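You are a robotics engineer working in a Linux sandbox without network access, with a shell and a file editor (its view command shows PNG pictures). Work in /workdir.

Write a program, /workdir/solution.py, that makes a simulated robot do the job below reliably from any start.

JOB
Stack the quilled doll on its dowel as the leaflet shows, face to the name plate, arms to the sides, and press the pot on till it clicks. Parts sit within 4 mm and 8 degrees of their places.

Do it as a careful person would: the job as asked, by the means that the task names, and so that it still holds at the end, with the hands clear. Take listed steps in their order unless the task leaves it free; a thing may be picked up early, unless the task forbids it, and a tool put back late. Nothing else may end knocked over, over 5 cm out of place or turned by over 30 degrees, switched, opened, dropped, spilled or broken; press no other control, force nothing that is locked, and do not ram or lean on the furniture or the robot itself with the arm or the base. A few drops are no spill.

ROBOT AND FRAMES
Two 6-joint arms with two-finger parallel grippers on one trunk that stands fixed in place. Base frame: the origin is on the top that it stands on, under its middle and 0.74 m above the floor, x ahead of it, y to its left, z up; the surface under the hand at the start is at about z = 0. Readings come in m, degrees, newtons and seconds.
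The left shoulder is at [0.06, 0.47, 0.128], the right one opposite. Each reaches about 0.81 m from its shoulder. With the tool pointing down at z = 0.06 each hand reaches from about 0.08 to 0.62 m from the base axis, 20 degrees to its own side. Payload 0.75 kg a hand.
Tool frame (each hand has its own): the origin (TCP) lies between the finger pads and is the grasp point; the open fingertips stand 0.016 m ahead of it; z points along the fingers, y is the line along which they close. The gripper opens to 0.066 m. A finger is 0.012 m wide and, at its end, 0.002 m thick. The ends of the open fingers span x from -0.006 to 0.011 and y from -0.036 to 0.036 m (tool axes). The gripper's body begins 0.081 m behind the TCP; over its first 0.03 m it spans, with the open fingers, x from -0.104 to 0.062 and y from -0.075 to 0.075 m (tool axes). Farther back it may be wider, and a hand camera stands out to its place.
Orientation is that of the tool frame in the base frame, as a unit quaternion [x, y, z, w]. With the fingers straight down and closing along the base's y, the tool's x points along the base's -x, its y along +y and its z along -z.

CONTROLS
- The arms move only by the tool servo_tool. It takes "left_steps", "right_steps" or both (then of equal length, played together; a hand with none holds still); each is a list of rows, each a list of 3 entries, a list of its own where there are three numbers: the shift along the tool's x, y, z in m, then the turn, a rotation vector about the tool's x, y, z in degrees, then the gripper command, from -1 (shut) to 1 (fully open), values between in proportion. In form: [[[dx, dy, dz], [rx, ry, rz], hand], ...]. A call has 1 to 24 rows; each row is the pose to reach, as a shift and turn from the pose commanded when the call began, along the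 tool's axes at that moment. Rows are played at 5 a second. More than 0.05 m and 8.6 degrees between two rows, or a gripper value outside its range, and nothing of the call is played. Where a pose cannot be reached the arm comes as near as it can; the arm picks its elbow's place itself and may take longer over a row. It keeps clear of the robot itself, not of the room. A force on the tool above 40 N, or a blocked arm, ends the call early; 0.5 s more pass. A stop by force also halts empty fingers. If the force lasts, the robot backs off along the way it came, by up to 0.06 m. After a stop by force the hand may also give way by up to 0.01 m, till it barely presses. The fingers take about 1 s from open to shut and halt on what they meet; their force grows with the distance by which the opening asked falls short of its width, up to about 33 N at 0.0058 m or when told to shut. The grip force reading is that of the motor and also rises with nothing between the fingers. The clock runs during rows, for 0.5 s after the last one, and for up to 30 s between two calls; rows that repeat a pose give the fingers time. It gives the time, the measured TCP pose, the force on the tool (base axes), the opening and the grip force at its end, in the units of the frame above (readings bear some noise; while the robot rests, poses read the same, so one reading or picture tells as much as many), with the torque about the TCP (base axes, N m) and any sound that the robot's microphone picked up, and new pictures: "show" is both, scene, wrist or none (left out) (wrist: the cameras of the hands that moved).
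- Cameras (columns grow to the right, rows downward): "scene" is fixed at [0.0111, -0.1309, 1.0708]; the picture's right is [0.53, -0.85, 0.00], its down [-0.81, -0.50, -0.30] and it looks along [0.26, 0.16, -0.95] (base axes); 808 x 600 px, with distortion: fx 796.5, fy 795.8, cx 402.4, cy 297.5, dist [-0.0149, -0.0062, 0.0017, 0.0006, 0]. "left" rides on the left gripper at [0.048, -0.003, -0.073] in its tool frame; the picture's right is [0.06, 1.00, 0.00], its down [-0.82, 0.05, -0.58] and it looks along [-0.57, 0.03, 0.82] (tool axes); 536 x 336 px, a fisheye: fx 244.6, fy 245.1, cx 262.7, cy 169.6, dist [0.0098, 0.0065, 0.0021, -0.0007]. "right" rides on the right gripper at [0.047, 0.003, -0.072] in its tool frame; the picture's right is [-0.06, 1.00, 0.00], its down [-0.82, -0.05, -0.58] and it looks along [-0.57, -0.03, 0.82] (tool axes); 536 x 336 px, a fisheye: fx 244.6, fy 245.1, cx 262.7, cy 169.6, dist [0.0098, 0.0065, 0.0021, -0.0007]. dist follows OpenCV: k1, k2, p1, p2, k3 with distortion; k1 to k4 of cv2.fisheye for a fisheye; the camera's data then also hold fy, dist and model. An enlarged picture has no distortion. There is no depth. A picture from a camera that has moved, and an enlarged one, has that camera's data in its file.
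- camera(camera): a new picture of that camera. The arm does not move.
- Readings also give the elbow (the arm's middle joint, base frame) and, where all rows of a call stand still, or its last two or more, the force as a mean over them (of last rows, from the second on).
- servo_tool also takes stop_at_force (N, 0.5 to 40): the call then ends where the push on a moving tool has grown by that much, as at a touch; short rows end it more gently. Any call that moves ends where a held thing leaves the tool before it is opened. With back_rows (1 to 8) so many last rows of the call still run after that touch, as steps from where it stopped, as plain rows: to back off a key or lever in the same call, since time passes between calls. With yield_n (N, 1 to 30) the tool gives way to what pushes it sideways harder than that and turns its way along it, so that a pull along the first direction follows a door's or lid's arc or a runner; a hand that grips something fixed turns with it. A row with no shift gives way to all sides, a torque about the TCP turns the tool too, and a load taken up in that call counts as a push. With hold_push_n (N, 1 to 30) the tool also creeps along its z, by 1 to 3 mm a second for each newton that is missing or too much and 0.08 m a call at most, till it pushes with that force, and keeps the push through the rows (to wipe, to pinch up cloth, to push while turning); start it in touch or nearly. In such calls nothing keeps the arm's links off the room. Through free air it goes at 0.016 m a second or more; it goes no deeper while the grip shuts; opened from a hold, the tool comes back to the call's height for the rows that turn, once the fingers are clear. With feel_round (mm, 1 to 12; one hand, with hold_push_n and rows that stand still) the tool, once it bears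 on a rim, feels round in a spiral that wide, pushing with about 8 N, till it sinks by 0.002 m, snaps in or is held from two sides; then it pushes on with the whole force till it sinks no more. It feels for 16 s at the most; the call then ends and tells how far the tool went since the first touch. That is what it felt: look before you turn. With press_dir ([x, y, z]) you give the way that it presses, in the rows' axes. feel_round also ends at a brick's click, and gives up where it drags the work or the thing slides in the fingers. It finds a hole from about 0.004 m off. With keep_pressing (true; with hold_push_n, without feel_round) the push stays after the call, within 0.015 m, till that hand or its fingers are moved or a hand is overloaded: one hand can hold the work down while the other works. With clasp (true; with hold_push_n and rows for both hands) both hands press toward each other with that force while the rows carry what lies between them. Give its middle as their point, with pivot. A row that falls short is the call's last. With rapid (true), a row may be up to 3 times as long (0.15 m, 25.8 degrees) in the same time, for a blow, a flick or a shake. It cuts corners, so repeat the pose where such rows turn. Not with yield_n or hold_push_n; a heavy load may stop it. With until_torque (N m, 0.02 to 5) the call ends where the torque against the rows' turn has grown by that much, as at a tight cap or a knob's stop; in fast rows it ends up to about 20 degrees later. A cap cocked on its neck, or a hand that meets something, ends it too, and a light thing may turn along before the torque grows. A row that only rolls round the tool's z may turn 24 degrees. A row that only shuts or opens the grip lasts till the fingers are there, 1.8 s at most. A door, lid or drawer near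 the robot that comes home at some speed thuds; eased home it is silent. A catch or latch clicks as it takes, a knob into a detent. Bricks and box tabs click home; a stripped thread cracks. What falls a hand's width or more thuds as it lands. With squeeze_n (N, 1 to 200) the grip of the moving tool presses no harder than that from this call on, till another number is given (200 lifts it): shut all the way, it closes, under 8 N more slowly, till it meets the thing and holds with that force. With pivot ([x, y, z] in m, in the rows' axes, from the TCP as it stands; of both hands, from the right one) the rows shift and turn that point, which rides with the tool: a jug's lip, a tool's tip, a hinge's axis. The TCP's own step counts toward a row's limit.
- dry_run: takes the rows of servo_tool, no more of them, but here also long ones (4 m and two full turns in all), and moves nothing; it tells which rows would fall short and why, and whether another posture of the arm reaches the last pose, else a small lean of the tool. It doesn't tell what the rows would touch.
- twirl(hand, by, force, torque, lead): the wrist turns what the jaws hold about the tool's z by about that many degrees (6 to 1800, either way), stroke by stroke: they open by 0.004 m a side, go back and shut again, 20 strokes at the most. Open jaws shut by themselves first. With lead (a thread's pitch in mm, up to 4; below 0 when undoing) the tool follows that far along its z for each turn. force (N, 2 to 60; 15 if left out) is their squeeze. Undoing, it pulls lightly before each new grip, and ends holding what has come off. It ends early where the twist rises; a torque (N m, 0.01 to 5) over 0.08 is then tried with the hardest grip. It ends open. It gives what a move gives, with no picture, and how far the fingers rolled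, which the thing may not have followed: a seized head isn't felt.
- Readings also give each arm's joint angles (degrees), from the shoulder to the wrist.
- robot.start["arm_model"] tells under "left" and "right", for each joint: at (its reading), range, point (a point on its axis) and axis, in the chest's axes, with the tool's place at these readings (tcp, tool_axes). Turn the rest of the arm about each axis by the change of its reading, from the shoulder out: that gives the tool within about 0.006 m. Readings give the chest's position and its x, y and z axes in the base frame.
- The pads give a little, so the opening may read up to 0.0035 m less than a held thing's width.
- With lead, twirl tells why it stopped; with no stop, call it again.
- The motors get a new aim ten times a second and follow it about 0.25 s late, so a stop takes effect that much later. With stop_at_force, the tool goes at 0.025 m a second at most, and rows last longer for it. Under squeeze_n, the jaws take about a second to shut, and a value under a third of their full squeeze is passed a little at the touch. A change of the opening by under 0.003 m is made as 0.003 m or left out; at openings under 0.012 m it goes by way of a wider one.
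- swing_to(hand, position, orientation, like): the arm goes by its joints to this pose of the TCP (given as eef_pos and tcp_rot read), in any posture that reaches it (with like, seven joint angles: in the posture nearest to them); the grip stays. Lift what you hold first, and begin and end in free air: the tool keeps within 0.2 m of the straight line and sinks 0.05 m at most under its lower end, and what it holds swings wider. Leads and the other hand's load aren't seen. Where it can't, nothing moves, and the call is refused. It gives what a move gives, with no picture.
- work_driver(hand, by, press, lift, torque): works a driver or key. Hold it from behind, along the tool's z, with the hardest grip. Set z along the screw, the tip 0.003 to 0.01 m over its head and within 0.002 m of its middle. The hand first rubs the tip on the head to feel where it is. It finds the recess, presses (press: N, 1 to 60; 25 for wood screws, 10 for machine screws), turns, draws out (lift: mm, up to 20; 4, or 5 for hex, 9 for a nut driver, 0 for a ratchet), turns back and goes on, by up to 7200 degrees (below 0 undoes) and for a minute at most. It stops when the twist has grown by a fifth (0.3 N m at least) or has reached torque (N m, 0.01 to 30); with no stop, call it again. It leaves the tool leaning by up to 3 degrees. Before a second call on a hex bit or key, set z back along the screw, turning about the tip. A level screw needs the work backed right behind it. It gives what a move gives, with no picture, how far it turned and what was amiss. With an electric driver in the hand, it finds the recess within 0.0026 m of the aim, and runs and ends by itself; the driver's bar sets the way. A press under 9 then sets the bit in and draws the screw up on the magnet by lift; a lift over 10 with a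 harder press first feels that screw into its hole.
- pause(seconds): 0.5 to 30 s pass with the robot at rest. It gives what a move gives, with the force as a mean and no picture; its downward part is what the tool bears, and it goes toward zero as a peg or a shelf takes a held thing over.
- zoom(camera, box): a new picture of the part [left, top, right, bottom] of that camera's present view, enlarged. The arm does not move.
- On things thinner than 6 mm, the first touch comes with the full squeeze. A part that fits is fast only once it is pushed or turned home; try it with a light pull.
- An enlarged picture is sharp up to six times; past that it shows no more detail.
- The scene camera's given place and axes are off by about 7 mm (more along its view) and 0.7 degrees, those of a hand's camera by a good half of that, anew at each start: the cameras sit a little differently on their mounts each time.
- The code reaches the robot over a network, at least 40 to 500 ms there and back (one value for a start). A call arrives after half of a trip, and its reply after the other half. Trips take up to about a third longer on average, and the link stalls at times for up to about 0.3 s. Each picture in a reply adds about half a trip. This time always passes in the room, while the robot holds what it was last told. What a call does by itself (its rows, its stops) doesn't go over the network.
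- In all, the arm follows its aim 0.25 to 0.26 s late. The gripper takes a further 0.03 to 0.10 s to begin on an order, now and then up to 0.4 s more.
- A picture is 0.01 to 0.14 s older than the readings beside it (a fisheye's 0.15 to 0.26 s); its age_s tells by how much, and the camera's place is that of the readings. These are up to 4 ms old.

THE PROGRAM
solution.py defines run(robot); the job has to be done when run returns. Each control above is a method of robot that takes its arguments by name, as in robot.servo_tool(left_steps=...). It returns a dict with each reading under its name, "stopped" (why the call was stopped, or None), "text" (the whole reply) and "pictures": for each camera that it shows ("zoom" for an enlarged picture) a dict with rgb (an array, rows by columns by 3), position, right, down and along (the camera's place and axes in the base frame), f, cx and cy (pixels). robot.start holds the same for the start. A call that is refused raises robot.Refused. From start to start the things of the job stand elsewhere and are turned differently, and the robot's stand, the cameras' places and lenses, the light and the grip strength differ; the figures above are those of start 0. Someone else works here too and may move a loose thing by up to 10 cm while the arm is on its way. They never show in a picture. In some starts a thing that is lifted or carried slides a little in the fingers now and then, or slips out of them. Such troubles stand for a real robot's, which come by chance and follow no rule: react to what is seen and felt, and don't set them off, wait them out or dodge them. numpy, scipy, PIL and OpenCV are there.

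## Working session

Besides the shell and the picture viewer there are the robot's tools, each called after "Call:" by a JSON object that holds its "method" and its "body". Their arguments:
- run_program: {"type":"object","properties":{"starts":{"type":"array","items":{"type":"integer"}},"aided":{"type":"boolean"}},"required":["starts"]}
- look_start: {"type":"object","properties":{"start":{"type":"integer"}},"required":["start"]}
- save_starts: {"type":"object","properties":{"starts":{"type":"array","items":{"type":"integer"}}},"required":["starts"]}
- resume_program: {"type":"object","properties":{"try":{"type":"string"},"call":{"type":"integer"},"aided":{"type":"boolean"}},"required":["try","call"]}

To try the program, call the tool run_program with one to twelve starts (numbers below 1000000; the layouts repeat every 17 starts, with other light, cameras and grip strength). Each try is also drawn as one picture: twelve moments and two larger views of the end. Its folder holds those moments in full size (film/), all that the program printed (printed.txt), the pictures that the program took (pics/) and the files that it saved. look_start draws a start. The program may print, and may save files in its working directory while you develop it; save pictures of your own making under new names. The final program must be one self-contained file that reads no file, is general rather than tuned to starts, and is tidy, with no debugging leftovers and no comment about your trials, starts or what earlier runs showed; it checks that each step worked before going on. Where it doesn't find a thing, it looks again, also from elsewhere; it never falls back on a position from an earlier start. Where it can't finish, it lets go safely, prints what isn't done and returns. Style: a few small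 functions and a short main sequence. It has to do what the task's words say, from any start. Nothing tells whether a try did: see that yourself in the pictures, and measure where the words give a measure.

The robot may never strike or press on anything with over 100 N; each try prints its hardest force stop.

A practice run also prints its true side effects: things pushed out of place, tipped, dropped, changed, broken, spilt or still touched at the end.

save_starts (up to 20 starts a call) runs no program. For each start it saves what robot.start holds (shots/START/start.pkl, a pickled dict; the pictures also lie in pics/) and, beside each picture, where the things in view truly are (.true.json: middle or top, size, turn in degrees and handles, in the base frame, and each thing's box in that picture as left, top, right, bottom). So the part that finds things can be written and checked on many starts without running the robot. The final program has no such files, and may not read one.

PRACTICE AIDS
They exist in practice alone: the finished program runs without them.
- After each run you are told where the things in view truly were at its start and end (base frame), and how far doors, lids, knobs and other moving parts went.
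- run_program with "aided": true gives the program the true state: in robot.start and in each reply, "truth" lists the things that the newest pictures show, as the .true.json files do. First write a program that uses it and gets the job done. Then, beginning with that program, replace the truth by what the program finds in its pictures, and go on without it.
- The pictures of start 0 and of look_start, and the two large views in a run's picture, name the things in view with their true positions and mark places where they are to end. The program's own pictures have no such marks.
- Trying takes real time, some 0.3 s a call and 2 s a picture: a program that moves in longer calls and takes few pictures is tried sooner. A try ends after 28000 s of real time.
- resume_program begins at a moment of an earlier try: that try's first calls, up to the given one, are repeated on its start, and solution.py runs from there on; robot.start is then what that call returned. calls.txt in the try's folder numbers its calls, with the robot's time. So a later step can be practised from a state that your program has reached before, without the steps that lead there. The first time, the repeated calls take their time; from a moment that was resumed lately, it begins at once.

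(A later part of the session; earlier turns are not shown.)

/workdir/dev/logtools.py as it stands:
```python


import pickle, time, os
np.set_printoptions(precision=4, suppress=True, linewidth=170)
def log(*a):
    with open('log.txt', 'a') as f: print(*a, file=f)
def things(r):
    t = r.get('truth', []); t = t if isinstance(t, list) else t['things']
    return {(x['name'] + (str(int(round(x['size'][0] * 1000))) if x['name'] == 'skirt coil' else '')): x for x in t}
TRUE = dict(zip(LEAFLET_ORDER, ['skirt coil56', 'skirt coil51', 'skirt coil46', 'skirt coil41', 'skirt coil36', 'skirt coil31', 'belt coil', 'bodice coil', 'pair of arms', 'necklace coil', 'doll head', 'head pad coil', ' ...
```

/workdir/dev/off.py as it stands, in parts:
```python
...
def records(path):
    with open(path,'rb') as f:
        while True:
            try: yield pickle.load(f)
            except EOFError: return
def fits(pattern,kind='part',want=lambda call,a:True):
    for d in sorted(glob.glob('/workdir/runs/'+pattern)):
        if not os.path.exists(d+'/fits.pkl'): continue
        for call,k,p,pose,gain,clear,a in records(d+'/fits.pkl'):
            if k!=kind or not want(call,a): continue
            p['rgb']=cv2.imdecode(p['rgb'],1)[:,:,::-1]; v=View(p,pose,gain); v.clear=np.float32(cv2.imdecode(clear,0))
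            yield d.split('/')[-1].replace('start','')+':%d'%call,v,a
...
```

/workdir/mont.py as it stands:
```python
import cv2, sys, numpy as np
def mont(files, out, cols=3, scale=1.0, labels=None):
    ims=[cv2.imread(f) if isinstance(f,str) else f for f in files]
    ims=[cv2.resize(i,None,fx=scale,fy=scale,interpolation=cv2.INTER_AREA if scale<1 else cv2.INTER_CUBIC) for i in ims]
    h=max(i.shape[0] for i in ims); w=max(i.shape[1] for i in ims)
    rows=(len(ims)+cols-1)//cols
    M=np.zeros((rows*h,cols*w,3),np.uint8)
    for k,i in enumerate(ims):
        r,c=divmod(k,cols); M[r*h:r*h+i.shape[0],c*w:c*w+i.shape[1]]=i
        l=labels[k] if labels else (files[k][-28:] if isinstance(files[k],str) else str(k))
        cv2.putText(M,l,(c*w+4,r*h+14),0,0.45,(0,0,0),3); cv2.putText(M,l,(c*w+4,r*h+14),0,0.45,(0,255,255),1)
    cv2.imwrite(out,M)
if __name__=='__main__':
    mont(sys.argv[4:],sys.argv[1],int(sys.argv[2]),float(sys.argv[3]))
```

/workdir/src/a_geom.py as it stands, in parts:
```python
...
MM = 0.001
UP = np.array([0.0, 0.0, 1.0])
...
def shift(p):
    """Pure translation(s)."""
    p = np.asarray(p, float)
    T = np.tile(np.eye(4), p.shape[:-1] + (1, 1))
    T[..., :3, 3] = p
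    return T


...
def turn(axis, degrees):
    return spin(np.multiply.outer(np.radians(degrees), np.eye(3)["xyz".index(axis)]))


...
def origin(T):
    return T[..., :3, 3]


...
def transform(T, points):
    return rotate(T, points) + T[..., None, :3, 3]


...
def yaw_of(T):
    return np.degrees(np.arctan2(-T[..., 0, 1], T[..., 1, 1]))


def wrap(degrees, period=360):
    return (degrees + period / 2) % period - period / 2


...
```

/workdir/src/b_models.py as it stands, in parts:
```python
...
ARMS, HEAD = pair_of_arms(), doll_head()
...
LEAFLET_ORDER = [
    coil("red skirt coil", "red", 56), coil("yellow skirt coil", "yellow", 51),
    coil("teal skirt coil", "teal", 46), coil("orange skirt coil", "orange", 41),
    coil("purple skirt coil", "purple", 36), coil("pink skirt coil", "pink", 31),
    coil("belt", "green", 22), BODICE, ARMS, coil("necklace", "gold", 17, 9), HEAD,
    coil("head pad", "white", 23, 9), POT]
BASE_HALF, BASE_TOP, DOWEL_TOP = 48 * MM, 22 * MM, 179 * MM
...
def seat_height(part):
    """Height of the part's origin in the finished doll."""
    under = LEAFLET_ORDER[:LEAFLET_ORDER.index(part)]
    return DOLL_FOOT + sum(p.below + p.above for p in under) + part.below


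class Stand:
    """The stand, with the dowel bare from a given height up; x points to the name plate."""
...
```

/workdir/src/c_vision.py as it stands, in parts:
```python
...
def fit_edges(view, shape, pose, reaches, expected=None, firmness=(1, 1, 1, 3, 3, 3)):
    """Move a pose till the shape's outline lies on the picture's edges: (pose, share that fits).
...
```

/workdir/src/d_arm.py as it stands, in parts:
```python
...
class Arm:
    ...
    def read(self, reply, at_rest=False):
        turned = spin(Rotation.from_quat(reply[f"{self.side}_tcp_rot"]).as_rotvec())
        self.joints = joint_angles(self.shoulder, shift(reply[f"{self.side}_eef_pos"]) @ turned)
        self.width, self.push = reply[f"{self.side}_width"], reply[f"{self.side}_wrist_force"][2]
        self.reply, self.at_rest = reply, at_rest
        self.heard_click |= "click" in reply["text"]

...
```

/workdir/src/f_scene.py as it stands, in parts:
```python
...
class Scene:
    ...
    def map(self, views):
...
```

View /workdir/v/a.png

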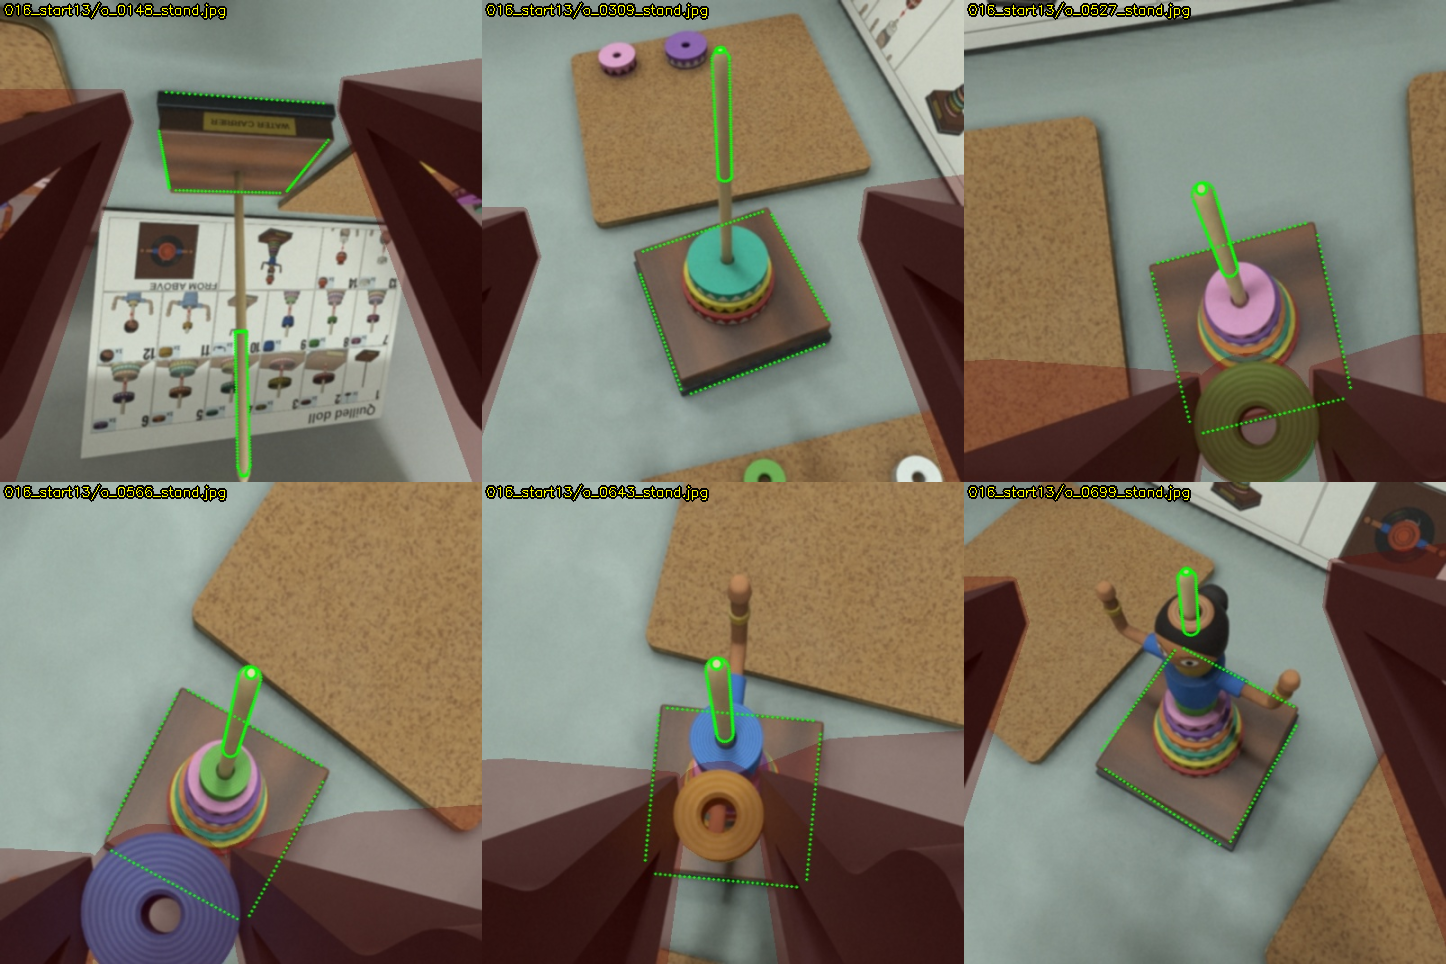

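```bash
cd /workdir && cat > dev/t8.py <<'E'
exec(open('/workdir/dev/off.py').read())
import re
E=[]
for d in sorted(glob.glob('runs/'+sys.argv[1])):
    run=d.split('/')[1]; txt=open(d+'/log.txt').read()
    held={c:a for c,k,p,pose,g,cl,a in records(d+'/fits.pkl') if k=='part' and a[2] is not None and a[4] in('measure_hold','is_seated')}
    for n,v,a in fits(run,'stand'):
        c=int(n.split(':')[1]); m=re.search(r'\n%d   stand .*\[(.*)\] t\d+ y(-?\d+)'%c,txt); h=held.get(c-1) or held.get(c+1)
        if not m or not h: continue
        st=np.array([*map(float,m[1].split()[:2]),179]); p=LEAFLET_ORDER[h[0]]
        P=transform(h[2],p.points); mid=(P.max(0)+P.min(0))/2 if p is not HEAD else transform(h[2],np.array([-3.7*MM,0,0]))[0]
        want=st+(mid-h[3]['centre'])*1000
        shape=Stand(seat_height(LEAFLET_ORDER[a[0]])); out=[]
        for fz,ft in((1e6,300),(500,300),(500,3000)):
            T,sh=fit_edges(v,shape,a[1],(8,5,4,3,3),expected=shift(origin(a[1])*[1,1,0])@turn('z',yaw_of(a[1])),firmness=(1,1,fz,ft,ft,1))
            out.append(np.r_[transform(T,DOWEL_TOP*UP)[0]*1000-want,wrap(yaw_of(T)-float(m[2])),sh])
        print(n,h[4][:7],p.colour,*[o.round(1) for o in out])
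        if h[4]=='measure_hold': E.append(out)
print(np.sqrt(np.mean(np.square(E),0)).round(2))
E
python dev/t8.py '016*' 2>&1 | grep -v -i warn
```

```text
016_1:162 measure red [ 0.3 -0.3  0.9 -0.4  0.9] [ 0.1 -0.5  1.6 -0.4  0.9] [-0.1 -0.5  2.   0.5  0.7]
016_1:187 is_seat red [ 2.5 -1.6  1.1 -0.4  0.9] [ 2.2 -1.1  0.8 -0.4  0.9] [-0.6  3.4 -2.2 -0.1  0.7]
016_1:208 measure yellow [-0.3 -0.8  0.6 -0.4  0.9] [-0.4 -0.8  1.1 -0.4  0.9] [-0.6 -0.8  1.3  0.1  0.7]
016_1:239 is_seat yellow [-1.1 -0.9  1.2 -0.1  0.9] [ 0.2  0.2  0.1 -0.1  0.9] [ 1.   1.  -0.6 -0.3  0.8]
016_1:257 measure teal [-0.3  0.1  0.4 -0.3  0.9] [-0.3  0.3  1.3 -0.3  0.9] [-0.4  0.1  0.7 -0.6  0.7]
016_1:282 is_seat teal [ 0.5  0.2 -0.3 -0.2  0.9] [ 0.4  0.3 -0.2 -0.2  0.9] [ 0.5  0.  -0.3 -0.1  0.8]
016_1:309 measure orange [ 1.  -0.5  0.3 -0.1  0.8] [-1.7  2.4 -2.1 -0.1  0.9] [-2.7  3.2 -2.7  1.   0.8]
016_1:335 is_seat orange [-0.8 -0.6  1.7 -0.2  0.9] [ 0.5  0.5  0.3 -0.2  0.9] [ 0.9  1.1 -0.2 -0.4  0.8]
016_1:355 measure purple [-0.4  1.3  1.2 -0.3  0.9] [-0.3  1.4  1.4 -0.3  0.9] [-2.2 -0.5 -2.9 -0.2  0.7]
016_1:376 is_seat purple [ 0.7  0.9  0.7 -0.4  0.9] [ 0.6  0.8  0.5 -0.4  0.9] [-0.6 -1.1 -1.3 -1.1  0.6]
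016_1:395 measure pink [-0.2 -0.2  1.1 -0.5  0.9] [-0.2 -0.3  1.6 -0.5  0.9] [-0.4 -0.1  1.   0.1  0.7]
016_1:415 measure pink [-0.8 -0.3  1.2 -0.4  0.9] [-0.8 -0.4  1.5 -0.4  0.9] [-1.  -0.2  1.5 -0.1  0.7]
016_1:440 is_seat pink [ 1.2 -0.6  1.  -0.4  0.9] [ 1.1 -0.4  0.8 -0.4  0.9] [-0.7  2.2 -1.9  0.8  0.6]
016_1:456 measure green [-0.4 -0.3  0.1 -0.3  0.9] [-0.6 -0.2  0.8 -0.4  0.9] [-0.9 -0.1  2.2 -0.9  0.8]
016_1:477 is_seat green [-0.3 -0.1  0.8 -0.3  0.9] [-0.7 -0.1  1.2 -0.3  0.9] [-0.3 -0.1  0.9 -0.3  0.9]
016_1:495 measure blue [-0.1  0.7  1.3 -0.4  0.8] [ 0.2  0.5  2.1 -0.4  0.8] [-1.4  1.3 -1.4  0.3  0.6]
016_1:516 is_seat blue [-0.5  0.   0.6 -0.3  0.9] [-0.6  0.1  0.7 -0.3  0.9] [-0.3 -0.3  0.2 -0.3  0.9]
016_1:725 is_seat blue [ 227.5 -238.8 -106.2   -0.3    0.9] [ 227.3 -239.  -106.    -0.3    0.9] [ 227.8 -237.9 -106.9   -0.4    0.8]
016_13:168 measure red [-0.5 -0.3 -0.1 -0.3  0.8] [ 0.3 -0.6  1.9 -0.4  0.9] [ 0.3 -0.6  2.  -0.5  0.9]
016_13:196 is_seat red [-0.4 -0.6 -0.1 -0.4  0.8] [-1.2 -0.3  1.4 -0.4  0.9] [-0.7 -0.6  2.  -0.3  0.8]
016_13:216 measure yellow [ 0.1 -0.7 -0.  -0.5  0.9] [ 0.  -1.   2.6 -0.2  1. ] [ 0.1 -0.8  1.  -0.6  0.9]
016_13:243 is_seat yellow [-0.6 -0.6 -0.5 -0.2  0.8] [-1.1  0.3  0.  -0.2  0.8] [-0.3 -0.7 -0.3 -0.6  0.7]
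016_13:261 measure teal [ 0.2  0.8 -0.5 -0.4  0.8] [ 1.   0.8  1.4 -0.4  0.9] [ 1.1  0.8  1.5 -0.4  0.9]
016_13:281 measure teal [ 0.5  1.  -0.  -0.5  0.8] [ 1.4  1.1  1.8 -0.4  0.9] [ 1.3  1.   1.6 -0.4  0.8]
016_13:309 is_seat teal [ 0.6  4.3 -3.   0.4  0.6] [-0.4 -1.1  1.   0.5  0.9] [ 0.   1.3 -0.7  0.5  0.7]
016_13:327 measure orange [-0.2  0.9 -0.3 -0.5  0.8] [ 0.8  0.7  1.7 -0.4  0.9] [ 0.7  0.7  1.7 -0.5  0.9]
016_13:347 measure orange [ 0.  -0.3 -0.8 -0.5  0.8] [ 0.8 -0.5  0.9 -0.4  0.9] [ 0.8 -0.5  0.9 -0.4  0.9]
016_13:376 is_seat orange [-1.6 -1.5 -0.7 -0.5  0.8] [-1.1 -0.7 -0.3 -0.6  0.8] [-1.3 -1.  -0.2 -0.7  0.8]
016_13:392 measure purple [ 0.7 -0.  -0.2 -0.5  0.8] [ 1.4 -0.3  1.8 -0.4  0.9] [ 1.4 -0.3  1.8 -0.5  0.8]
016_13:417 is_seat purple [-1.2  2.6 -3.4  0.5  0.7] [-0.3 -2.6  1.1  0.5  0.8] [-0.7 -0.  -1.   0.4  0.7]
016_13:442 measure purple [ 0.5  0.3 -3.7  1.2  0.7] [-0.1  1.2  0.8  0.7  0.9] [-0.2  1.4  1.2  0.6  0.8]
016_13:465 is_seat purple [-0.6 -1.3 -1.1 -0.   0.8] [-1.6  0.6  0.1 -0.1  0.8] [-0.5 -1.1 -1.  -0.2  0.6]
016_13:483 measure pink [-0.2  0.6 -0.1 -0.3  0.8] [ 0.4  0.3  2.  -0.2  0.9] [ 0.5  0.3  2.  -0.3  0.9]
016_13:510 is_seat pink [-1.1  3.3 -3.1  0.7  0.7] [-0.3 -1.8  1.5  0.7  0.8] [-0.6  0.6 -0.6  0.8  0.7]
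016_13:527 measure green [ 0.7  1.8 -2.5  0.7  0.8] [-0.7  1.4  0.3  0.8  0.9] [ 0.9  2.1 -3.   0.7  0.6]
016_13:548 is_seat green [-1.  -1.3 -1.4  1.1  0.8] [-1.  -1.3 -1.4  1.1  0.8] [-2.  -1.3 -2.5  1.1  0.8]
016_13:566 measure blue [-1.5  1.4 -1.8  0.7  0.8] [-1.1  0.1  0.9  0.6  0.8] [-1.1  0.3  0.6  0.4  0.6]
016_13:587 is_seat blue [-0.9  2.5 -2.6  0.6  0.8] [-0.1 -1.8  1.8  0.7  0.8] [-0.5  0.5 -0.5  0.7  0.7]
016_13:606 measure blue [-1.4  1.  -2.5  0.6  0.8] [-0.4 -0.   0.3  0.5  0.8] [-0.5  0.1  0.   1.3  0.7]
016_13:625 is_seat blue [ 1.7 -0.3 -2.2  0.6  0.7] [-0.4 -0.3  1.1  0.6  0.8] [-0.8  0.2  1.5  0.3  0.6]
016_13:643 measure gold [-0.9  1.4 -2.3  0.8  0.8] [-0.3 -0.   0.8  0.7  0.8] [-0.8  1.3 -2.1  2.   0.8]
016_13:663 is_seat gold [ 0.9 -1.5 -2.7  0.7  0.7] [-0.2  0.2 -0.1  0.5  0.8] [-0.   0.2 -0.1  0.5  0.8]
016_13:682 measure hair [ 0.1  1.3 -2.7  0.7  0.8] [-0.3  1.5  0.2  0.7  0.9] [-0.2  1.5 -0.6  0.6  0.7]
016_13:699 is_seat hair [ 3.9  2.8 -5.5 -1.3  0.6] [ 4.1  3.  -5.8 -2.3  0.6] [ 5.4  4.2 -7.8 -2.6  0.5]
016_13:725 measure hair [ 0.3  0.2 -1.4 -0.2  0.8] [ 0.9  0.3  0.8 -0.2  0.8] [ 1.1  0.3  1.1 -0.2  0.8]
016_13:745 measure hair [ 0.4  0.4 -1.9 -0.4  0.8] [ 1.   0.5  0.3 -0.2  0.9] [ 1.1  0.6  0.6 -0.1  0.8]
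016_13:767 is_seat hair [-1.2  2.9 -3.6  0.7  0.6] [ 0.1  0.8 -1.3  0.7  0.7] [-1.5  3.6 -4.1  0.7  0.6]
016_13:785 measure white [-0.8  1.2 -1.4  0.7  0.7] [-0.3  1.2  2.2  0.7  0.9] [-0.7  1.3  0.2  0.7  0.6]
016_13:801 is_seat white [ 3.   1.2 -3.3  0.7  0.6] [0.3 0.3 0.6 0.8 0.7] [0.1 2.3 1.2 0.7 0.6]
016_13:812 is_seat white [ 2.6  2.4 -3.8  0.8  0.6] [0.9 1.  1.  0.8 0.7] [-0.1  2.3  1.2  0.7  0.7]
016_13:893 is_seat white [ 2.8  2.3 -4.1  0.7  0.6] [1.1 0.9 0.9 0.7 0.7] [0.1 2.2 1.  0.7 0.7]
016_5:169 measure red [1.7 1.3 2.2 0.3 0.9] [1.5 1.3 1.4 0.3 0.9] [2.1 1.6 2.6 0.4 0.6]
016_5:197 is_seat red [ 0.3 -1.4  0.7  0.3  0.8] [ 0.3 -1.6  0.9  0.3  0.8] [-0.   0.1 -0.1  0.3  0.8]
016_9:474 measure red [-0.9  0.3  1.3  1.2  0.9] [-1.1  0.1  1.8  1.2  0.9] [-0.7  0.7  0.8  1.3  0.8]
016_9:502 is_seat red [ 2.4 -0.6  0.8  0.9  0.9] [2.1 0.  0.4 0.9 0.9] [-0.6  4.3 -2.5  0.   0.6]
016_9:530 measure yellow [-0.3 -0.   1.2  1.1  0.9] [-0.3 -0.2  1.7  1.1  0.9] [-0.4  0.2  0.7  1.4  0.8]
016_9:558 is_seat yellow [-0.1 -2.2  2.1  0.6  0.8] [ 1.  -0.3  0.6  0.6  0.9] [1.1 0.4 0.2 0.1 0.6]
[[0.69 0.83 1.51 0.59 0.83]
 [0.79 0.88 1.5  0.53 0.88]
 [1.09 1.06 1.64 0.74 0.77]]
```

```bash
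cd /workdir && cat build.sh && wc -l src/*.py dev/*.py && cat src/a_geom.py src/b_models.py
```

```text
#!/bin/sh
# build.sh [dev]
cd /workdir; if [ "$1" = dev ]; then cat src/*.py dev/logtools.py dev/debug.py > solution.py; else cat src/*.py > solution.py; fi
python -c "exec(open('/workdir/solution.py').read())"
   104 src/a_geom.py
   163 src/b_models.py
   234 src/c_vision.py
   166 src/d_arm.py
    72 src/e_calib.py
   129 src/f_scene.py
   159 src/g_plan.py
   279 src/h_task.py
    58 dev/an3.py
    31 dev/an4.py
    41 dev/an5.py
    28 dev/an6.py
    16 dev/an7.py
    14 dev/an8.py
    37 dev/an9.py
    47 dev/base.py
    73 dev/debug.py
    20 dev/e1.py
    20 dev/e2.py
    18 dev/e3.py
    33 dev/e4.py
    20 dev/e5.py
    13 dev/e6.py
     8 dev/ed.py
    20 dev/fit0.py
    10 dev/logtools.py
    45 dev/off.py
    28 dev/t1.py
    19 dev/t2.py
    22 dev/t3.py
    13 dev/t4.py
    17 dev/t5.py
    14 dev/t6.py
     9 dev/t7.py
    19 dev/t8.py
  1999 total
"""Stack the quilled doll on its dowel and press the pot on.

The hand cameras first calibrate both arms on the cork boards and map the table. Each part is
then found by fitting its shape to enlarged pictures, gripped, measured again in the fingers,
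guided down the dowel and checked on its seat. Poses are 4 x 4 matrices; lengths are in metres.
"""
from contextlib import suppress
from itertools import combinations, cycle

import cv2
import numpy as np
from scipy.optimize import least_squares
from scipy.spatial import cKDTree
from scipy.spatial.distance import cdist
from scipy.spatial.transform import Rotation

MM = 0.001
UP = np.array([0.0, 0.0, 1.0])


class Setback(Exception):
    """A step did not work and may be tried again."""


# ---------------------------------------------------------------- geometry

def unit(v):
    return v / np.maximum(np.linalg.norm(v, axis=-1, keepdims=True), 1e-12)


def shift(p):
    """Pure translation(s)."""
    p = np.asarray(p, float)
    T = np.tile(np.eye(4), p.shape[:-1] + (1, 1))
    T[..., :3, 3] = p
    return T


def spin(rotvec):
    """Pure rotation(s) by a rotation vector in radians."""
    T = shift(np.zeros(np.shape(rotvec)))
    R = Rotation.from_rotvec(np.reshape(rotvec, (-1, 3))).as_matrix()
    T[..., :3, :3] = R.reshape(T.shape[:-2] + (3, 3))
    return T


def turn(axis, degrees):
    return spin(np.multiply.outer(np.radians(degrees), np.eye(3)["xyz".index(axis)]))


def inverse(T):
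    return np.linalg.inv(T)


def origin(T):
    return T[..., :3, 3]


def apart(a, b):
    return np.linalg.norm(origin(a) - origin(b), axis=-1)


def raised(T, height):
    return shift(np.multiply.outer(height, UP)) @ T


def moved_to(T, p):
    return shift(p - origin(T)) @ T


def rotate(T, vectors):
    return vectors @ np.swapaxes(T[..., :3, :3], -1, -2)


def transform(T, points):
    return rotate(T, points) + T[..., None, :3, 3]


def rotvec_of(T):
    R = Rotation.from_matrix(T[..., :3, :3].reshape(-1, 3, 3))
    return R.as_rotvec().reshape(T.shape[:-2] + (3,))


def angle_of(T):
    return np.degrees(np.linalg.norm(rotvec_of(T), axis=-1))


def tilt_of(T):
    return np.degrees(np.arccos(np.clip(T[..., 2, 2], -1, 1)))


def yaw_of(T):
    return np.degrees(np.arctan2(-T[..., 0, 1], T[..., 1, 1]))


def wrap(degrees, period=360):
    return (degrees + period / 2) % period - period / 2


def grid(*axes):
    """All combinations of the given values, one to a row."""
    return np.stack(np.meshgrid(*axes, indexing="ij"), -1).reshape(-1, len(axes)).astype(float)


# ---------------------------------------------------------------- shapes of the things

class Lathe:
    """A turned solid; its outside and its bore are given by (radius, height) pairs in mm."""

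    def __init__(self, profile, colour, bore=None, frame=np.eye(4)):
        self.outer, self.colour, self.frame = np.array(profile) * MM, colour, frame
        self.inner = np.array(bore or [(0, profile[0][1]), (0, profile[-1][1])]) * MM
        self.corners = np.vstack([self.outer, self.inner[::-1]])
        self.sides = np.roll(self.corners, -1, 0) - self.corners
        self.normals = unit(self.sides[:, ::-1] * [1, -1])

    @staticmethod
    def swept(rz, angle):
        return np.stack([rz[:, 0] * np.cos(angle), rz[:, 0] * np.sin(angle), rz[:, 1]], -1)

    def contains(self, points):
        x, y, z = transform(inverse(self.frame), points).T
        outer = np.interp(z, self.outer[:, 1], self.outer[:, 0], left=0, right=0)
        inner = np.interp(z, self.inner[:, 1], self.inner[:, 0])
        return (np.hypot(x, y) < outer - 0.02 * MM) & (np.hypot(x, y) > inner + 0.02 * MM)

    def rims(self, eye):
        """Points and tangents of the circles that show as edges."""
        angle = np.linspace(0, 2 * np.pi, int(20 + 2500 * self.outer[:, 0].max()), endpoint=False)
        outward = eye[0] * np.cos(angle) + eye[1] * np.sin(angle)
        facing = (self.normals[:, :1] * (outward - self.corners[:, :1])
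                  + self.normals[:, 1:] * (eye[2] - self.corners[:, 1:])) > 0
        sharp = (self.normals * np.roll(self.normals, 1, 0)).sum(1) < 0.77
        shows = (facing != np.roll(facing, 1, 0)) | (facing & sharp[:, None])
        i, k = np.nonzero(shows & (self.corners[:, :1] > 0))
        return self.swept(self.corners[i], angle[k]), np.c_[-np.sin(angle[k]), np.cos(angle[k]), 0 * k]

    def flanks(self, eye):
        """Points and tangents of the straight lines where the surface curves out of sight."""
        i, rz = self.along_sides(len(self.outer) - 1, 1.2 * MM)
        normal = self.normals[i]
        cosine = (rz[:, 0] - normal[:, 1] * (eye[2] - rz[:, 1]) / normal[:, 0]) / (np.hypot(*eye[:2]) + 1e-9)
        seen = np.repeat(np.nonzero(abs(cosine) < 1)[0], 2)
        angle = np.arctan2(eye[1], eye[0]) + np.arccos(cosine[seen]) * (-1) ** np.arange(len(seen))
        return self.swept(rz[seen], angle), self.swept(unit(self.sides[i[seen]]), angle)

    def along_sides(self, count, spacing):
        steps = np.ceil(np.linalg.norm(self.sides[:count], axis=1) / spacing).astype(int)
        i = np.repeat(np.arange(count), steps)
        share = np.concatenate([(np.arange(n) + 0.5) / n for n in steps])
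        return i, self.corners[i] + self.sides[i] * share[:, None]

    def outline(self, eye):
        eye = transform(inverse(self.frame), eye)[0]
        points, tangents = map(np.vstack, zip(self.rims(eye), self.flanks(eye)))
        return transform(self.frame, points), rotate(self.frame, tangents)

    def surface(self, spacing):
        """Evenly spread points and normals of the outside."""
        i, rz = self.along_sides(len(self.corners), spacing / 8)
        outside = (i <= len(self.outer)) | (i == len(self.corners) - 1)
        area = np.cumsum(2 * np.pi * rz[:, 0] * spacing / 8 * outside)
        k = np.searchsorted(area, np.arange(spacing ** 2 / 2, area[-1], spacing ** 2))
        angle = np.arange(len(k)) * np.pi * (3 - 5 ** 0.5)
        return (transform(self.frame, self.swept(rz[k], angle)),
                rotate(self.frame, self.swept(self.normals[i[k]], angle)))


class Part:
    """A part of the doll: z runs up its hole, x to its front, the origin is where it is gripped.

    `period` is the turn after which it looks the same (0 if round); `two_sided` parts have no top.
    """

    def __init__(self, name, lathes, period=0, two_sided=False):
        self.name, self.lathes, self.period, self.two_sided = name, lathes, period, two_sided
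        self.colour, body = lathes[0].colour, lathes[0].outer
        self.radius, self.below, self.above = body[:, 0].max(), -body[0, 1], body[-1, 1]
        self.spacing = MM + self.radius / 12
        surfaces = [lathe.surface(self.spacing) for lathe in lathes]
        points, normals = map(np.vstack, zip(*surfaces))
        paint = np.repeat([lathe.colour for lathe in lathes], [len(s[0]) for s in surfaces])
        bare = ~self.contains(points + 0.1 * MM * normals)
        self.points, self.normals, self.paint = points[bare], normals[bare], paint[bare]
        self.extent = np.linalg.norm(points, axis=1).max()

    def contains(self, points):
        return np.any([lathe.contains(points) for lathe in self.lathes], axis=0)

    def outline(self, eye):
        """Points and tangents of the edges that are seen from `eye`."""
        points, tangents = map(np.vstack, zip(*(lathe.outline(eye) for lathe in self.lathes)))
        rays = points + np.geomspace(0.3 * MM, 40 * MM, 14)[:, None, None] * unit(eye - points)
        seen = ~self.contains(rays.reshape(-1, 3)).reshape(len(rays), -1).any(0)
        return points[seen], tangents[seen]


def bored(profile, colour):
    low, high = profile[0][1], profile[-1][1]
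    return Lathe(profile, colour, [(4.2, low), (3.5, low + 0.8), (3.5, high - 0.8), (4.2, high)])


def coil(name, colour, diameter, height=10):
    return Part(name, [bored([(diameter / 2, -height / 2), (diameter / 2, height / 2)], colour)], two_sided=True)


def pair_of_arms():
    across = turn("x", 90)
    forearm = [(1, -2.6), (2.3, -1.6), (2.8, 0), (2.8, 23), (3.7, 25), (3.4, 28), (2, 30.3), (0.01, 31)]
    return Part("pair of arms", [
        bored([(13.5, -4.5), (13.5, 4.5)], "blue"),
        Lathe([(4.3, -24), (4.3, 24)], "blue", frame=across),
        Lathe([(2.8, -39), (2.8, 39)], "skin", frame=across),
        *(Lathe(forearm, "skin", frame=turn("z", side) @ shift([0, 40 * MM, 0]) @ turn("x", -2)) for side in (0, 180))
    ], period=180)


def doll_head():
    half = [(14, 2), (13.2, 5.8), (11.2, 9.6), (8, 13)]
    skull = bored([(r, -z) for r, z in half[::-1]] + half, "hair")
    bun = Lathe([(4.5, 12.5), (7, 16.5), (4.5, 20.8)], "hair", frame=turn("y", -90))
    head = Part("head", [skull, bun], period=360)
    x, y, z = head.points.T
    head.paint[(abs(z) > 12.9 * MM) | ((x > 0.47 * abs(y)) & (z < 5.5 * MM))] = "skin"
    return head


BODICE = Part("bodice", [bored([(11.5, -15), (13.5, -2), (13.5, 5)], "blue")])
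ARMS, HEAD = pair_of_arms(), doll_head()
POT = Part("pot", [Lathe([(9, -12.5), (13.5, -8.5), (15.5, -3.5), (15.5, 3.5), (12.5, 9.5),
                          (7.5, 12.5), (7.5, 15), (10.5, 18.5)], "clay",
                         [(0, -12.5), (0, 5), (6.3, 5), (6.3, 16), (9.8, 18.5)])])
LEAFLET_ORDER = [
    coil("red skirt coil", "red", 56), coil("yellow skirt coil", "yellow", 51),
    coil("teal skirt coil", "teal", 46), coil("orange skirt coil", "orange", 41),
    coil("purple skirt coil", "purple", 36), coil("pink skirt coil", "pink", 31),
    coil("belt", "green", 22), BODICE, ARMS, coil("necklace", "gold", 17, 9), HEAD,
    coil("head pad", "white", 23, 9), POT]

BASE_HALF, BASE_TOP, DOWEL_TOP = 48 * MM, 22 * MM, 179 * MM
DOLL_FOOT = 24 * MM


def seat_height(part):
    """Height of the part's origin in the finished doll."""
    under = LEAFLET_ORDER[:LEAFLET_ORDER.index(part)]
    return DOLL_FOOT + sum(p.below + p.above for p in under) + part.below


class Stand:
    """The stand, with the dowel bare from a given height up; x points to the name plate."""

    def __init__(self, bare_from):
        top = DOWEL_TOP / MM
        self.dowel = Part("dowel", [Lathe([(3, max(bare_from / MM, 120)), (3, top - 3), (1.4, top)], "wood")])

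    def outline(self, eye):
        """The dowel's edges and, on each side, whichever edge of the base stands out farthest."""
        edges = [self.dowel.outline(eye)]
        ledges = np.array([(BASE_HALF - 0.2 * MM, BASE_TOP - 0.8 * MM), (50 * MM, 7.5 * MM), (50 * MM, 0.5 * MM)])
        for side in turn("z", [0, 90, 180, 270]):
            x, z = max(ledges, key=lambda ledge: (ledge[0] - eye @ side[:3, 0]) / (eye[2] - ledge[1]))
            points = transform(side, grid([x], np.linspace(-0.9 * x, 0.9 * x, 30), [z]))
            edges.append((points, np.tile(side[:3, 1], (len(points), 1))))
        return tuple(map(np.vstack, zip(*edges)))
```

```bash
cd /workdir && cat src/c_vision.py
```

```text
# ---------------------------------------------------------------- vision

TABLE_RGB = np.array([0.56, 0.62, 0.59])  # pictures are balanced so that the table has this colour
COLOURS = {  # hue, its tolerance, least and most saturation
    "red": (1, 8, 0.42, 1), "yellow": (58, 15, 0.4, 1), "teal": (165, 14, 0.34, 1),
    "orange": (29, 11, 0.56, 1), "purple": (271, 20, 0.24, 1), "pink": (324, 22, 0.14, 0.6),
    "green": (103, 18, 0.32, 1), "blue": (215, 14, 0.34, 1), "gold": (48, 11, 0.34, 1),
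    "clay": (15, 7, 0.54, 1), "skin": (26, 12, 0.3, 1), "cork": (33, 7, 0.36, 0.58),
    "wood": (12, 16, 0.1, 0.53), "brass": (50, 12, 0.33, 1)}
FINGER = np.array([(-3.6, 0, 16), (6.2, 0, 16), (-3.6, 2, 16), (6.2, 2, 16),
                   (-21, 3, -40), (29, 3, -40), (29, 28, -40), (29, 60, -50), (-35, 5, -75), (-35, 60, -75)]) * MM


def colour_map(rgb, colour, size=None):
    """How surely, from 0 to 1, each pixel has that colour; `size` is the thing's width in pixels."""
    hue, saturation, value = cv2.split(cv2.cvtColor(rgb, cv2.COLOR_RGB2HSV))
    if colour in COLOURS:
        middle, tolerance, least, most = COLOURS[colour]
        margins = [(tolerance - abs(wrap(hue - middle))) / 3, (saturation - least) / 0.06,
                   (most + 0.03 - saturation) / 0.06, (value - 0.14) / 0.04]
    elif colour == "hair":
        margins = [(0.52 - value / surroundings(value, size)) / 0.1, (0.4 - saturation) / 0.1]
    else:
        margins = [(value / surroundings(value, size) - 1.15) / 0.1, (0.16 - saturation) / 0.06,
                   (rgb[..., 0] / (rgb[..., 1] + 1e-6) - 0.93) / 0.02]
    return np.clip(0.5 + np.min(margins, axis=0), 0, 1).astype(np.float32)


def surroundings(value, size):
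    """Median brightness around each pixel."""
    small = cv2.resize(np.uint8(np.clip(value * 160, 1, 255)), None, fx=8 / size, fy=8 / size,
                       interpolation=cv2.INTER_AREA)
    return cv2.resize(cv2.medianBlur(small, 17), value.shape[::-1]) / np.float32(160)


def sample(image, uv, outside=np.nan):
    u, v = np.float32(uv[..., 0]), np.float32(uv[..., 1])
    return cv2.remap(image, u, v, cv2.INTER_LINEAR, borderMode=cv2.BORDER_CONSTANT, borderValue=(outside,) * 4)


def camera_pose(picture):
    T = shift(picture["position"])
    T[:3, :3] = np.column_stack([picture["right"], picture["down"], picture["along"]])
    return shift(origin(T)) @ spin(rotvec_of(T))


def table_colour(pixels):
    """The colour of the table, given pixels in which it is the commonest pale thing."""
    pixels = pixels.reshape(-1, 3).astype(float)
    pale = pixels[pixels.max(1) < 1.35 * pixels.min(1)]
    return np.median(pale[pale[:, 1] > 0.6 * np.percentile(pale[:, 1], 70)], axis=0)


class View:
    """An undistorted picture with its camera's pose."""

    def __init__(self, picture, pose, gain):
        self.rgb = cv2.GaussianBlur(np.float32(picture["rgb"] * gain), (0, 0), 0.8)
        self.shades = np.sqrt(self.rgb)
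        red, green, blue = cv2.split(self.rgb)
        burnt_out = red > 250 * gain[0]
        self.rgb[..., 0] = np.where(burnt_out, np.maximum(red + (red - blue) / 8, green), red)
        self.picture, self.pose, self.eye = picture, pose, origin(pose)
        self.f, self.centre = picture["f"], np.array([picture["cx"], picture["cy"]])
        self.clear = np.ones(self.rgb.shape[:2], np.float32)

    def project(self, points):
        local = (points - self.eye) @ self.pose[:3, :3]
        return self.centre + self.f * local[..., :2] / np.maximum(local[..., 2:], MM)

    def own_rays(self, uv):
        return unit(np.insert((uv - self.centre) / self.f, 2, 1, axis=-1))

    def rays(self, uv):
        return rotate(self.pose, self.own_rays(uv))

    def on_level(self, uv, height):
        """The points at this height that show in these pixels."""
        rays = self.rays(uv)
        return self.eye + rays * (height - self.eye[2]) / np.minimum(rays[..., 2:], -0.01)

    def pixels_per_metre(self, point):
        return self.f / max((point - self.eye) @ self.pose[:3, 2], 0.02)

    def hide(self, points):
        """Disregard what lies behind the hull of these points."""
        ahead = points[(points - self.eye) @ self.pose[:3, 2] > 5 * MM]
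        if len(ahead):
            hull = cv2.convexHull(np.int32(self.project(ahead)))
            cv2.fillConvexPoly(self.clear, hull, 0)
            cv2.polylines(self.clear, [hull], True, 0, int(3 + self.f / 100))

    def colours_at(self, points):
        """What the view shows at these points; not a number where it does not show them."""
        return sample(np.where(self.clear[..., None] > 0, self.rgb, np.float32(np.nan)), self.project(points))


def edge_offsets(view, uv, normals, reach):
    """How far along each normal the likeliest edge lies; its contrast; whether it is in sight."""
    steps = np.arange(-reach - 2, reach + 3.0)
    line = uv[:, None] + normals[:, None] * steps[:, None]
    shades = sample(view.shades, line, 0)
    slope = np.linalg.norm(shades[:, 2:] - shades[:, :-2], axis=2)
    before, here, after = slope[:, :-2], slope[:, 1:-1], slope[:, 2:]
    clear = sample(view.clear, line, 0) > 0.99
    peaks = here * (here >= before) * (here >= after) * clear[:, :-4] * clear[:, 4:]
    best = np.arange(len(uv)), np.argmax(peaks * np.exp(-(steps[2:-2] / reach) ** 2), axis=1)
    finer = 0.5 * (before - after)[best] / np.minimum((before - 2 * here + after)[best], -1e-9)
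    return best[1] - reach + np.clip(finer, -1, 1), peaks[best], clear[:, reach + 2]


def fit_edges(view, shape, pose, reaches, expected=None, firmness=(1, 1, 1, 3, 3, 3)):
    """Move a pose till the shape's outline lies on the picture's edges: (pose, share that fits).

    `firmness` ties it to the expected pose, in pixels for each metre and radian of departure.
    """
    expected, tie = pose if expected is None else expected, np.square(firmness, dtype=float)
    for reach in reaches:
        points, tangents = shape.outline(origin(inverse(pose) @ view.pose))
        points = transform(pose, points)
        uv = view.project(points)
        normals = unit(view.project(points + 1e-5 * rotate(pose, tangents)) - uv)[:, ::-1] * [1, -1]
        offset, contrast, seen = edge_offsets(view, uv, normals, reach)
        slopes = np.stack([((view.project(points + 1e-6 * e) - uv) * normals).sum(1) for e in np.eye(3)], 1) / 1e-6
        J = np.c_[slopes, np.cross(points - origin(pose), slopes)]
        back = np.r_[origin(expected) - origin(pose), rotvec_of(expected @ inverse(pose))]
        step = np.zeros(6)
        for spread in np.linspace(reach, 0.3 * reach, 4):
            weight = np.minimum(contrast / 0.04, 1) ** 2 * seen / (1 + ((offset - J @ step) / spread) ** 2) ** 2
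            step = np.linalg.solve(J.T * weight @ J + np.diag(tie), J.T @ (weight * offset) + tie * back)
        pose = moved_to(spin(step[3:]) @ pose, origin(pose) + step[:3])
    fits = np.minimum(contrast / 0.025, 1) ** 2 * np.exp(-((offset - J @ step) / 1.3) ** 2)
    return pose, fits[seen].sum() / max(seen.sum(), 0.3 * len(seen))


class Patch:
    """The patch of a part's colour nearest to where the part is expected in a view."""

    def __init__(self, view, part, near):
        self.view, self.part, self.distance = view, part, np.linalg.norm(near - view.eye)
        size = 2 * part.radius * view.pixels_per_metre(near)
        sure = {colour: colour_map(view.rgb, colour, size) for colour in set(part.paint)}
        mask = np.uint8(cv2.GaussianBlur(sure[part.colour] * view.clear, (0, 0), size / 50) > 0.5)
        _, labels, stats, centres = cv2.connectedComponentsWithStats(mask)
        sized = [i for i in range(1, len(stats)) if 0.15 < stats[i, 4] / size ** 2 < 2.2]
        patches = [(centres[i], stats[i, 4]) for i in sized] or [(view.project(near), size ** 2)]
        self.centre, self.area = min(patches, key=lambda patch: np.linalg.norm(patch[0] - view.project(near)))
        self.reward = {colour: np.minimum(2 * sure[colour] - 1, 1 if colour == part.colour else 0.1) * view.clear
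                       for colour in sure}

    def cover(self, poses):
        """Pixels of the part's surface points in each pose, the area that each covers, and how well it is lit."""
        points, normals = transform(poses, self.part.points), rotate(poses, self.part.normals)
        sight = self.view.eye - points
        depth = -sight @ self.view.pose[:3, 2]
        area = np.maximum((normals * sight).sum(-1), 0) * (self.part.spacing * self.view.f) ** 2 / depth ** 3
        return self.view.project(points), area, np.clip(normals[..., 2] + 0.25, 0.25, 1)

    def centred(self, turns, lit_only=False):
        """Poses with these rotations in which the part, or its lit side, lies over the patch."""
        poses = moved_to(turns, self.view.eye + self.distance * self.view.rays(self.centre))
        uv, area, lit = self.cover(poses)
        area = area * (self.part.paint == self.part.colour) * (lit > 0.5 * lit_only) + 1e-9
        middle = (uv * area[..., None]).sum(1) / area.sum(1)[:, None]
        return moved_to(turns, self.view.eye + self.distance * self.view.rays(2 * self.centre - middle))

    def match(self, poses):
        """About 1 for a pose that explains the patch exactly; a wrong colour counts less in the shade."""
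        uv, area, lit = self.cover(poses)
        reward = np.zeros(area.shape)
        for colour in self.reward:
            reward[:, self.part.paint == colour] = sample(self.reward[colour], uv[:, self.part.paint == colour], 0)
        return (np.maximum(reward, -lit) * area).sum(1) / self.area

    def polish(self, pose):
        noise = np.random.default_rng(0)
        for scale in np.geomspace(1, 0.25, 6):
            moves = rotate(self.view.pose, noise.normal(size=(80, 3)) * [0.6 * MM, 0.6 * MM, 4 * MM] * scale)
            tries = moved_to(spin(noise.normal(size=(80, 3)) * 0.1 * scale) @ pose, origin(pose) + moves)
            best = tries[np.argsort(-self.match(tries))[:8]]
            pose = moved_to(spin(rotvec_of(best @ inverse(pose)).mean(0)) @ pose, origin(best).mean(0))
        return pose


def difference(part, a, b):
    """Degrees between two poses of a part, leaving out the turns that make no difference."""
    between = inverse(a) @ b
    tilt = abs(wrap(tilt_of(between), 180)) if part.two_sided else tilt_of(between)
    return np.maximum(tilt, abs(wrap(yaw_of(between), part.period))) if part.period else tilt


def likeliest_poses(patch, count):
    """The best of all ways that the part could lie, no two of them alike."""
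    poses = patch.centred(spin(Rotation.random(2500 if patch.part.period else 400, 0).as_rotvec()))
    poses, chosen = poses[np.argsort(-patch.match(poses))], []
    while len(chosen) < count:
        chosen.append(poses[0])
        poses = poses[difference(patch.part, poses[0], poses) > 20]
    return chosen


def turned_like(part, pose, other):
    """Of the poses in which the part looks the same, the one nearest to another pose."""
    if part.two_sided and pose[:3, 2] @ other[:3, 2] < 0:
        pose = pose @ turn("x", 180)
    off = yaw_of(inverse(pose) @ other)
    return pose @ turn("z", off - wrap(off, part.period) if part.period else off)


def best_fit(view, part, guess):
    """How well, up to 2, the part fits what is seen near the guess, and in which pose."""
    patch = Patch(view, part, origin(guess))

    def fitted(start):
        pose, _ = fit_edges(view, part, start, (12, 8), firmness=(1, 1, 1, 60, 60, 60))
        pose, share = fit_edges(view, part, pose, (5, 4, 3, 3, 2, 2))
        surprise = min(difference(part, guess, pose) / 20 + apart(guess, pose) / 0.02, 1)
        sunk = max(-3 * MM - transform(pose, part.points)[:, 2].min(), 0)
        return share + np.clip(patch.match(pose[None])[0], 0.7 - surprise, 0.9) - surprise / 25 - 30 * sunk, pose

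    found = [fitted(T) for T in (guess, *patch.centred(guess[None]), *patch.centred(guess[None], lit_only=True))]
    if max(fit for fit, _ in found) < 1.6:
        found += [fitted(patch.polish(T)) for T in likeliest_poses(patch, 5)]
    return max(found, key=lambda entry: entry[0])


def locate(view, part, guess, rivals=()):
    """The pose of a part that lies near the guess, however it is turned."""
    fit, pose = best_fit(view, part, guess)
    if fit < 1.1 or any(best_fit(view, rival, guess)[0] > fit - 0.2 for rival in rivals):
        raise Setback(f"the {part.name} is not in view")
    return turned_like(part, pose, guess)
```

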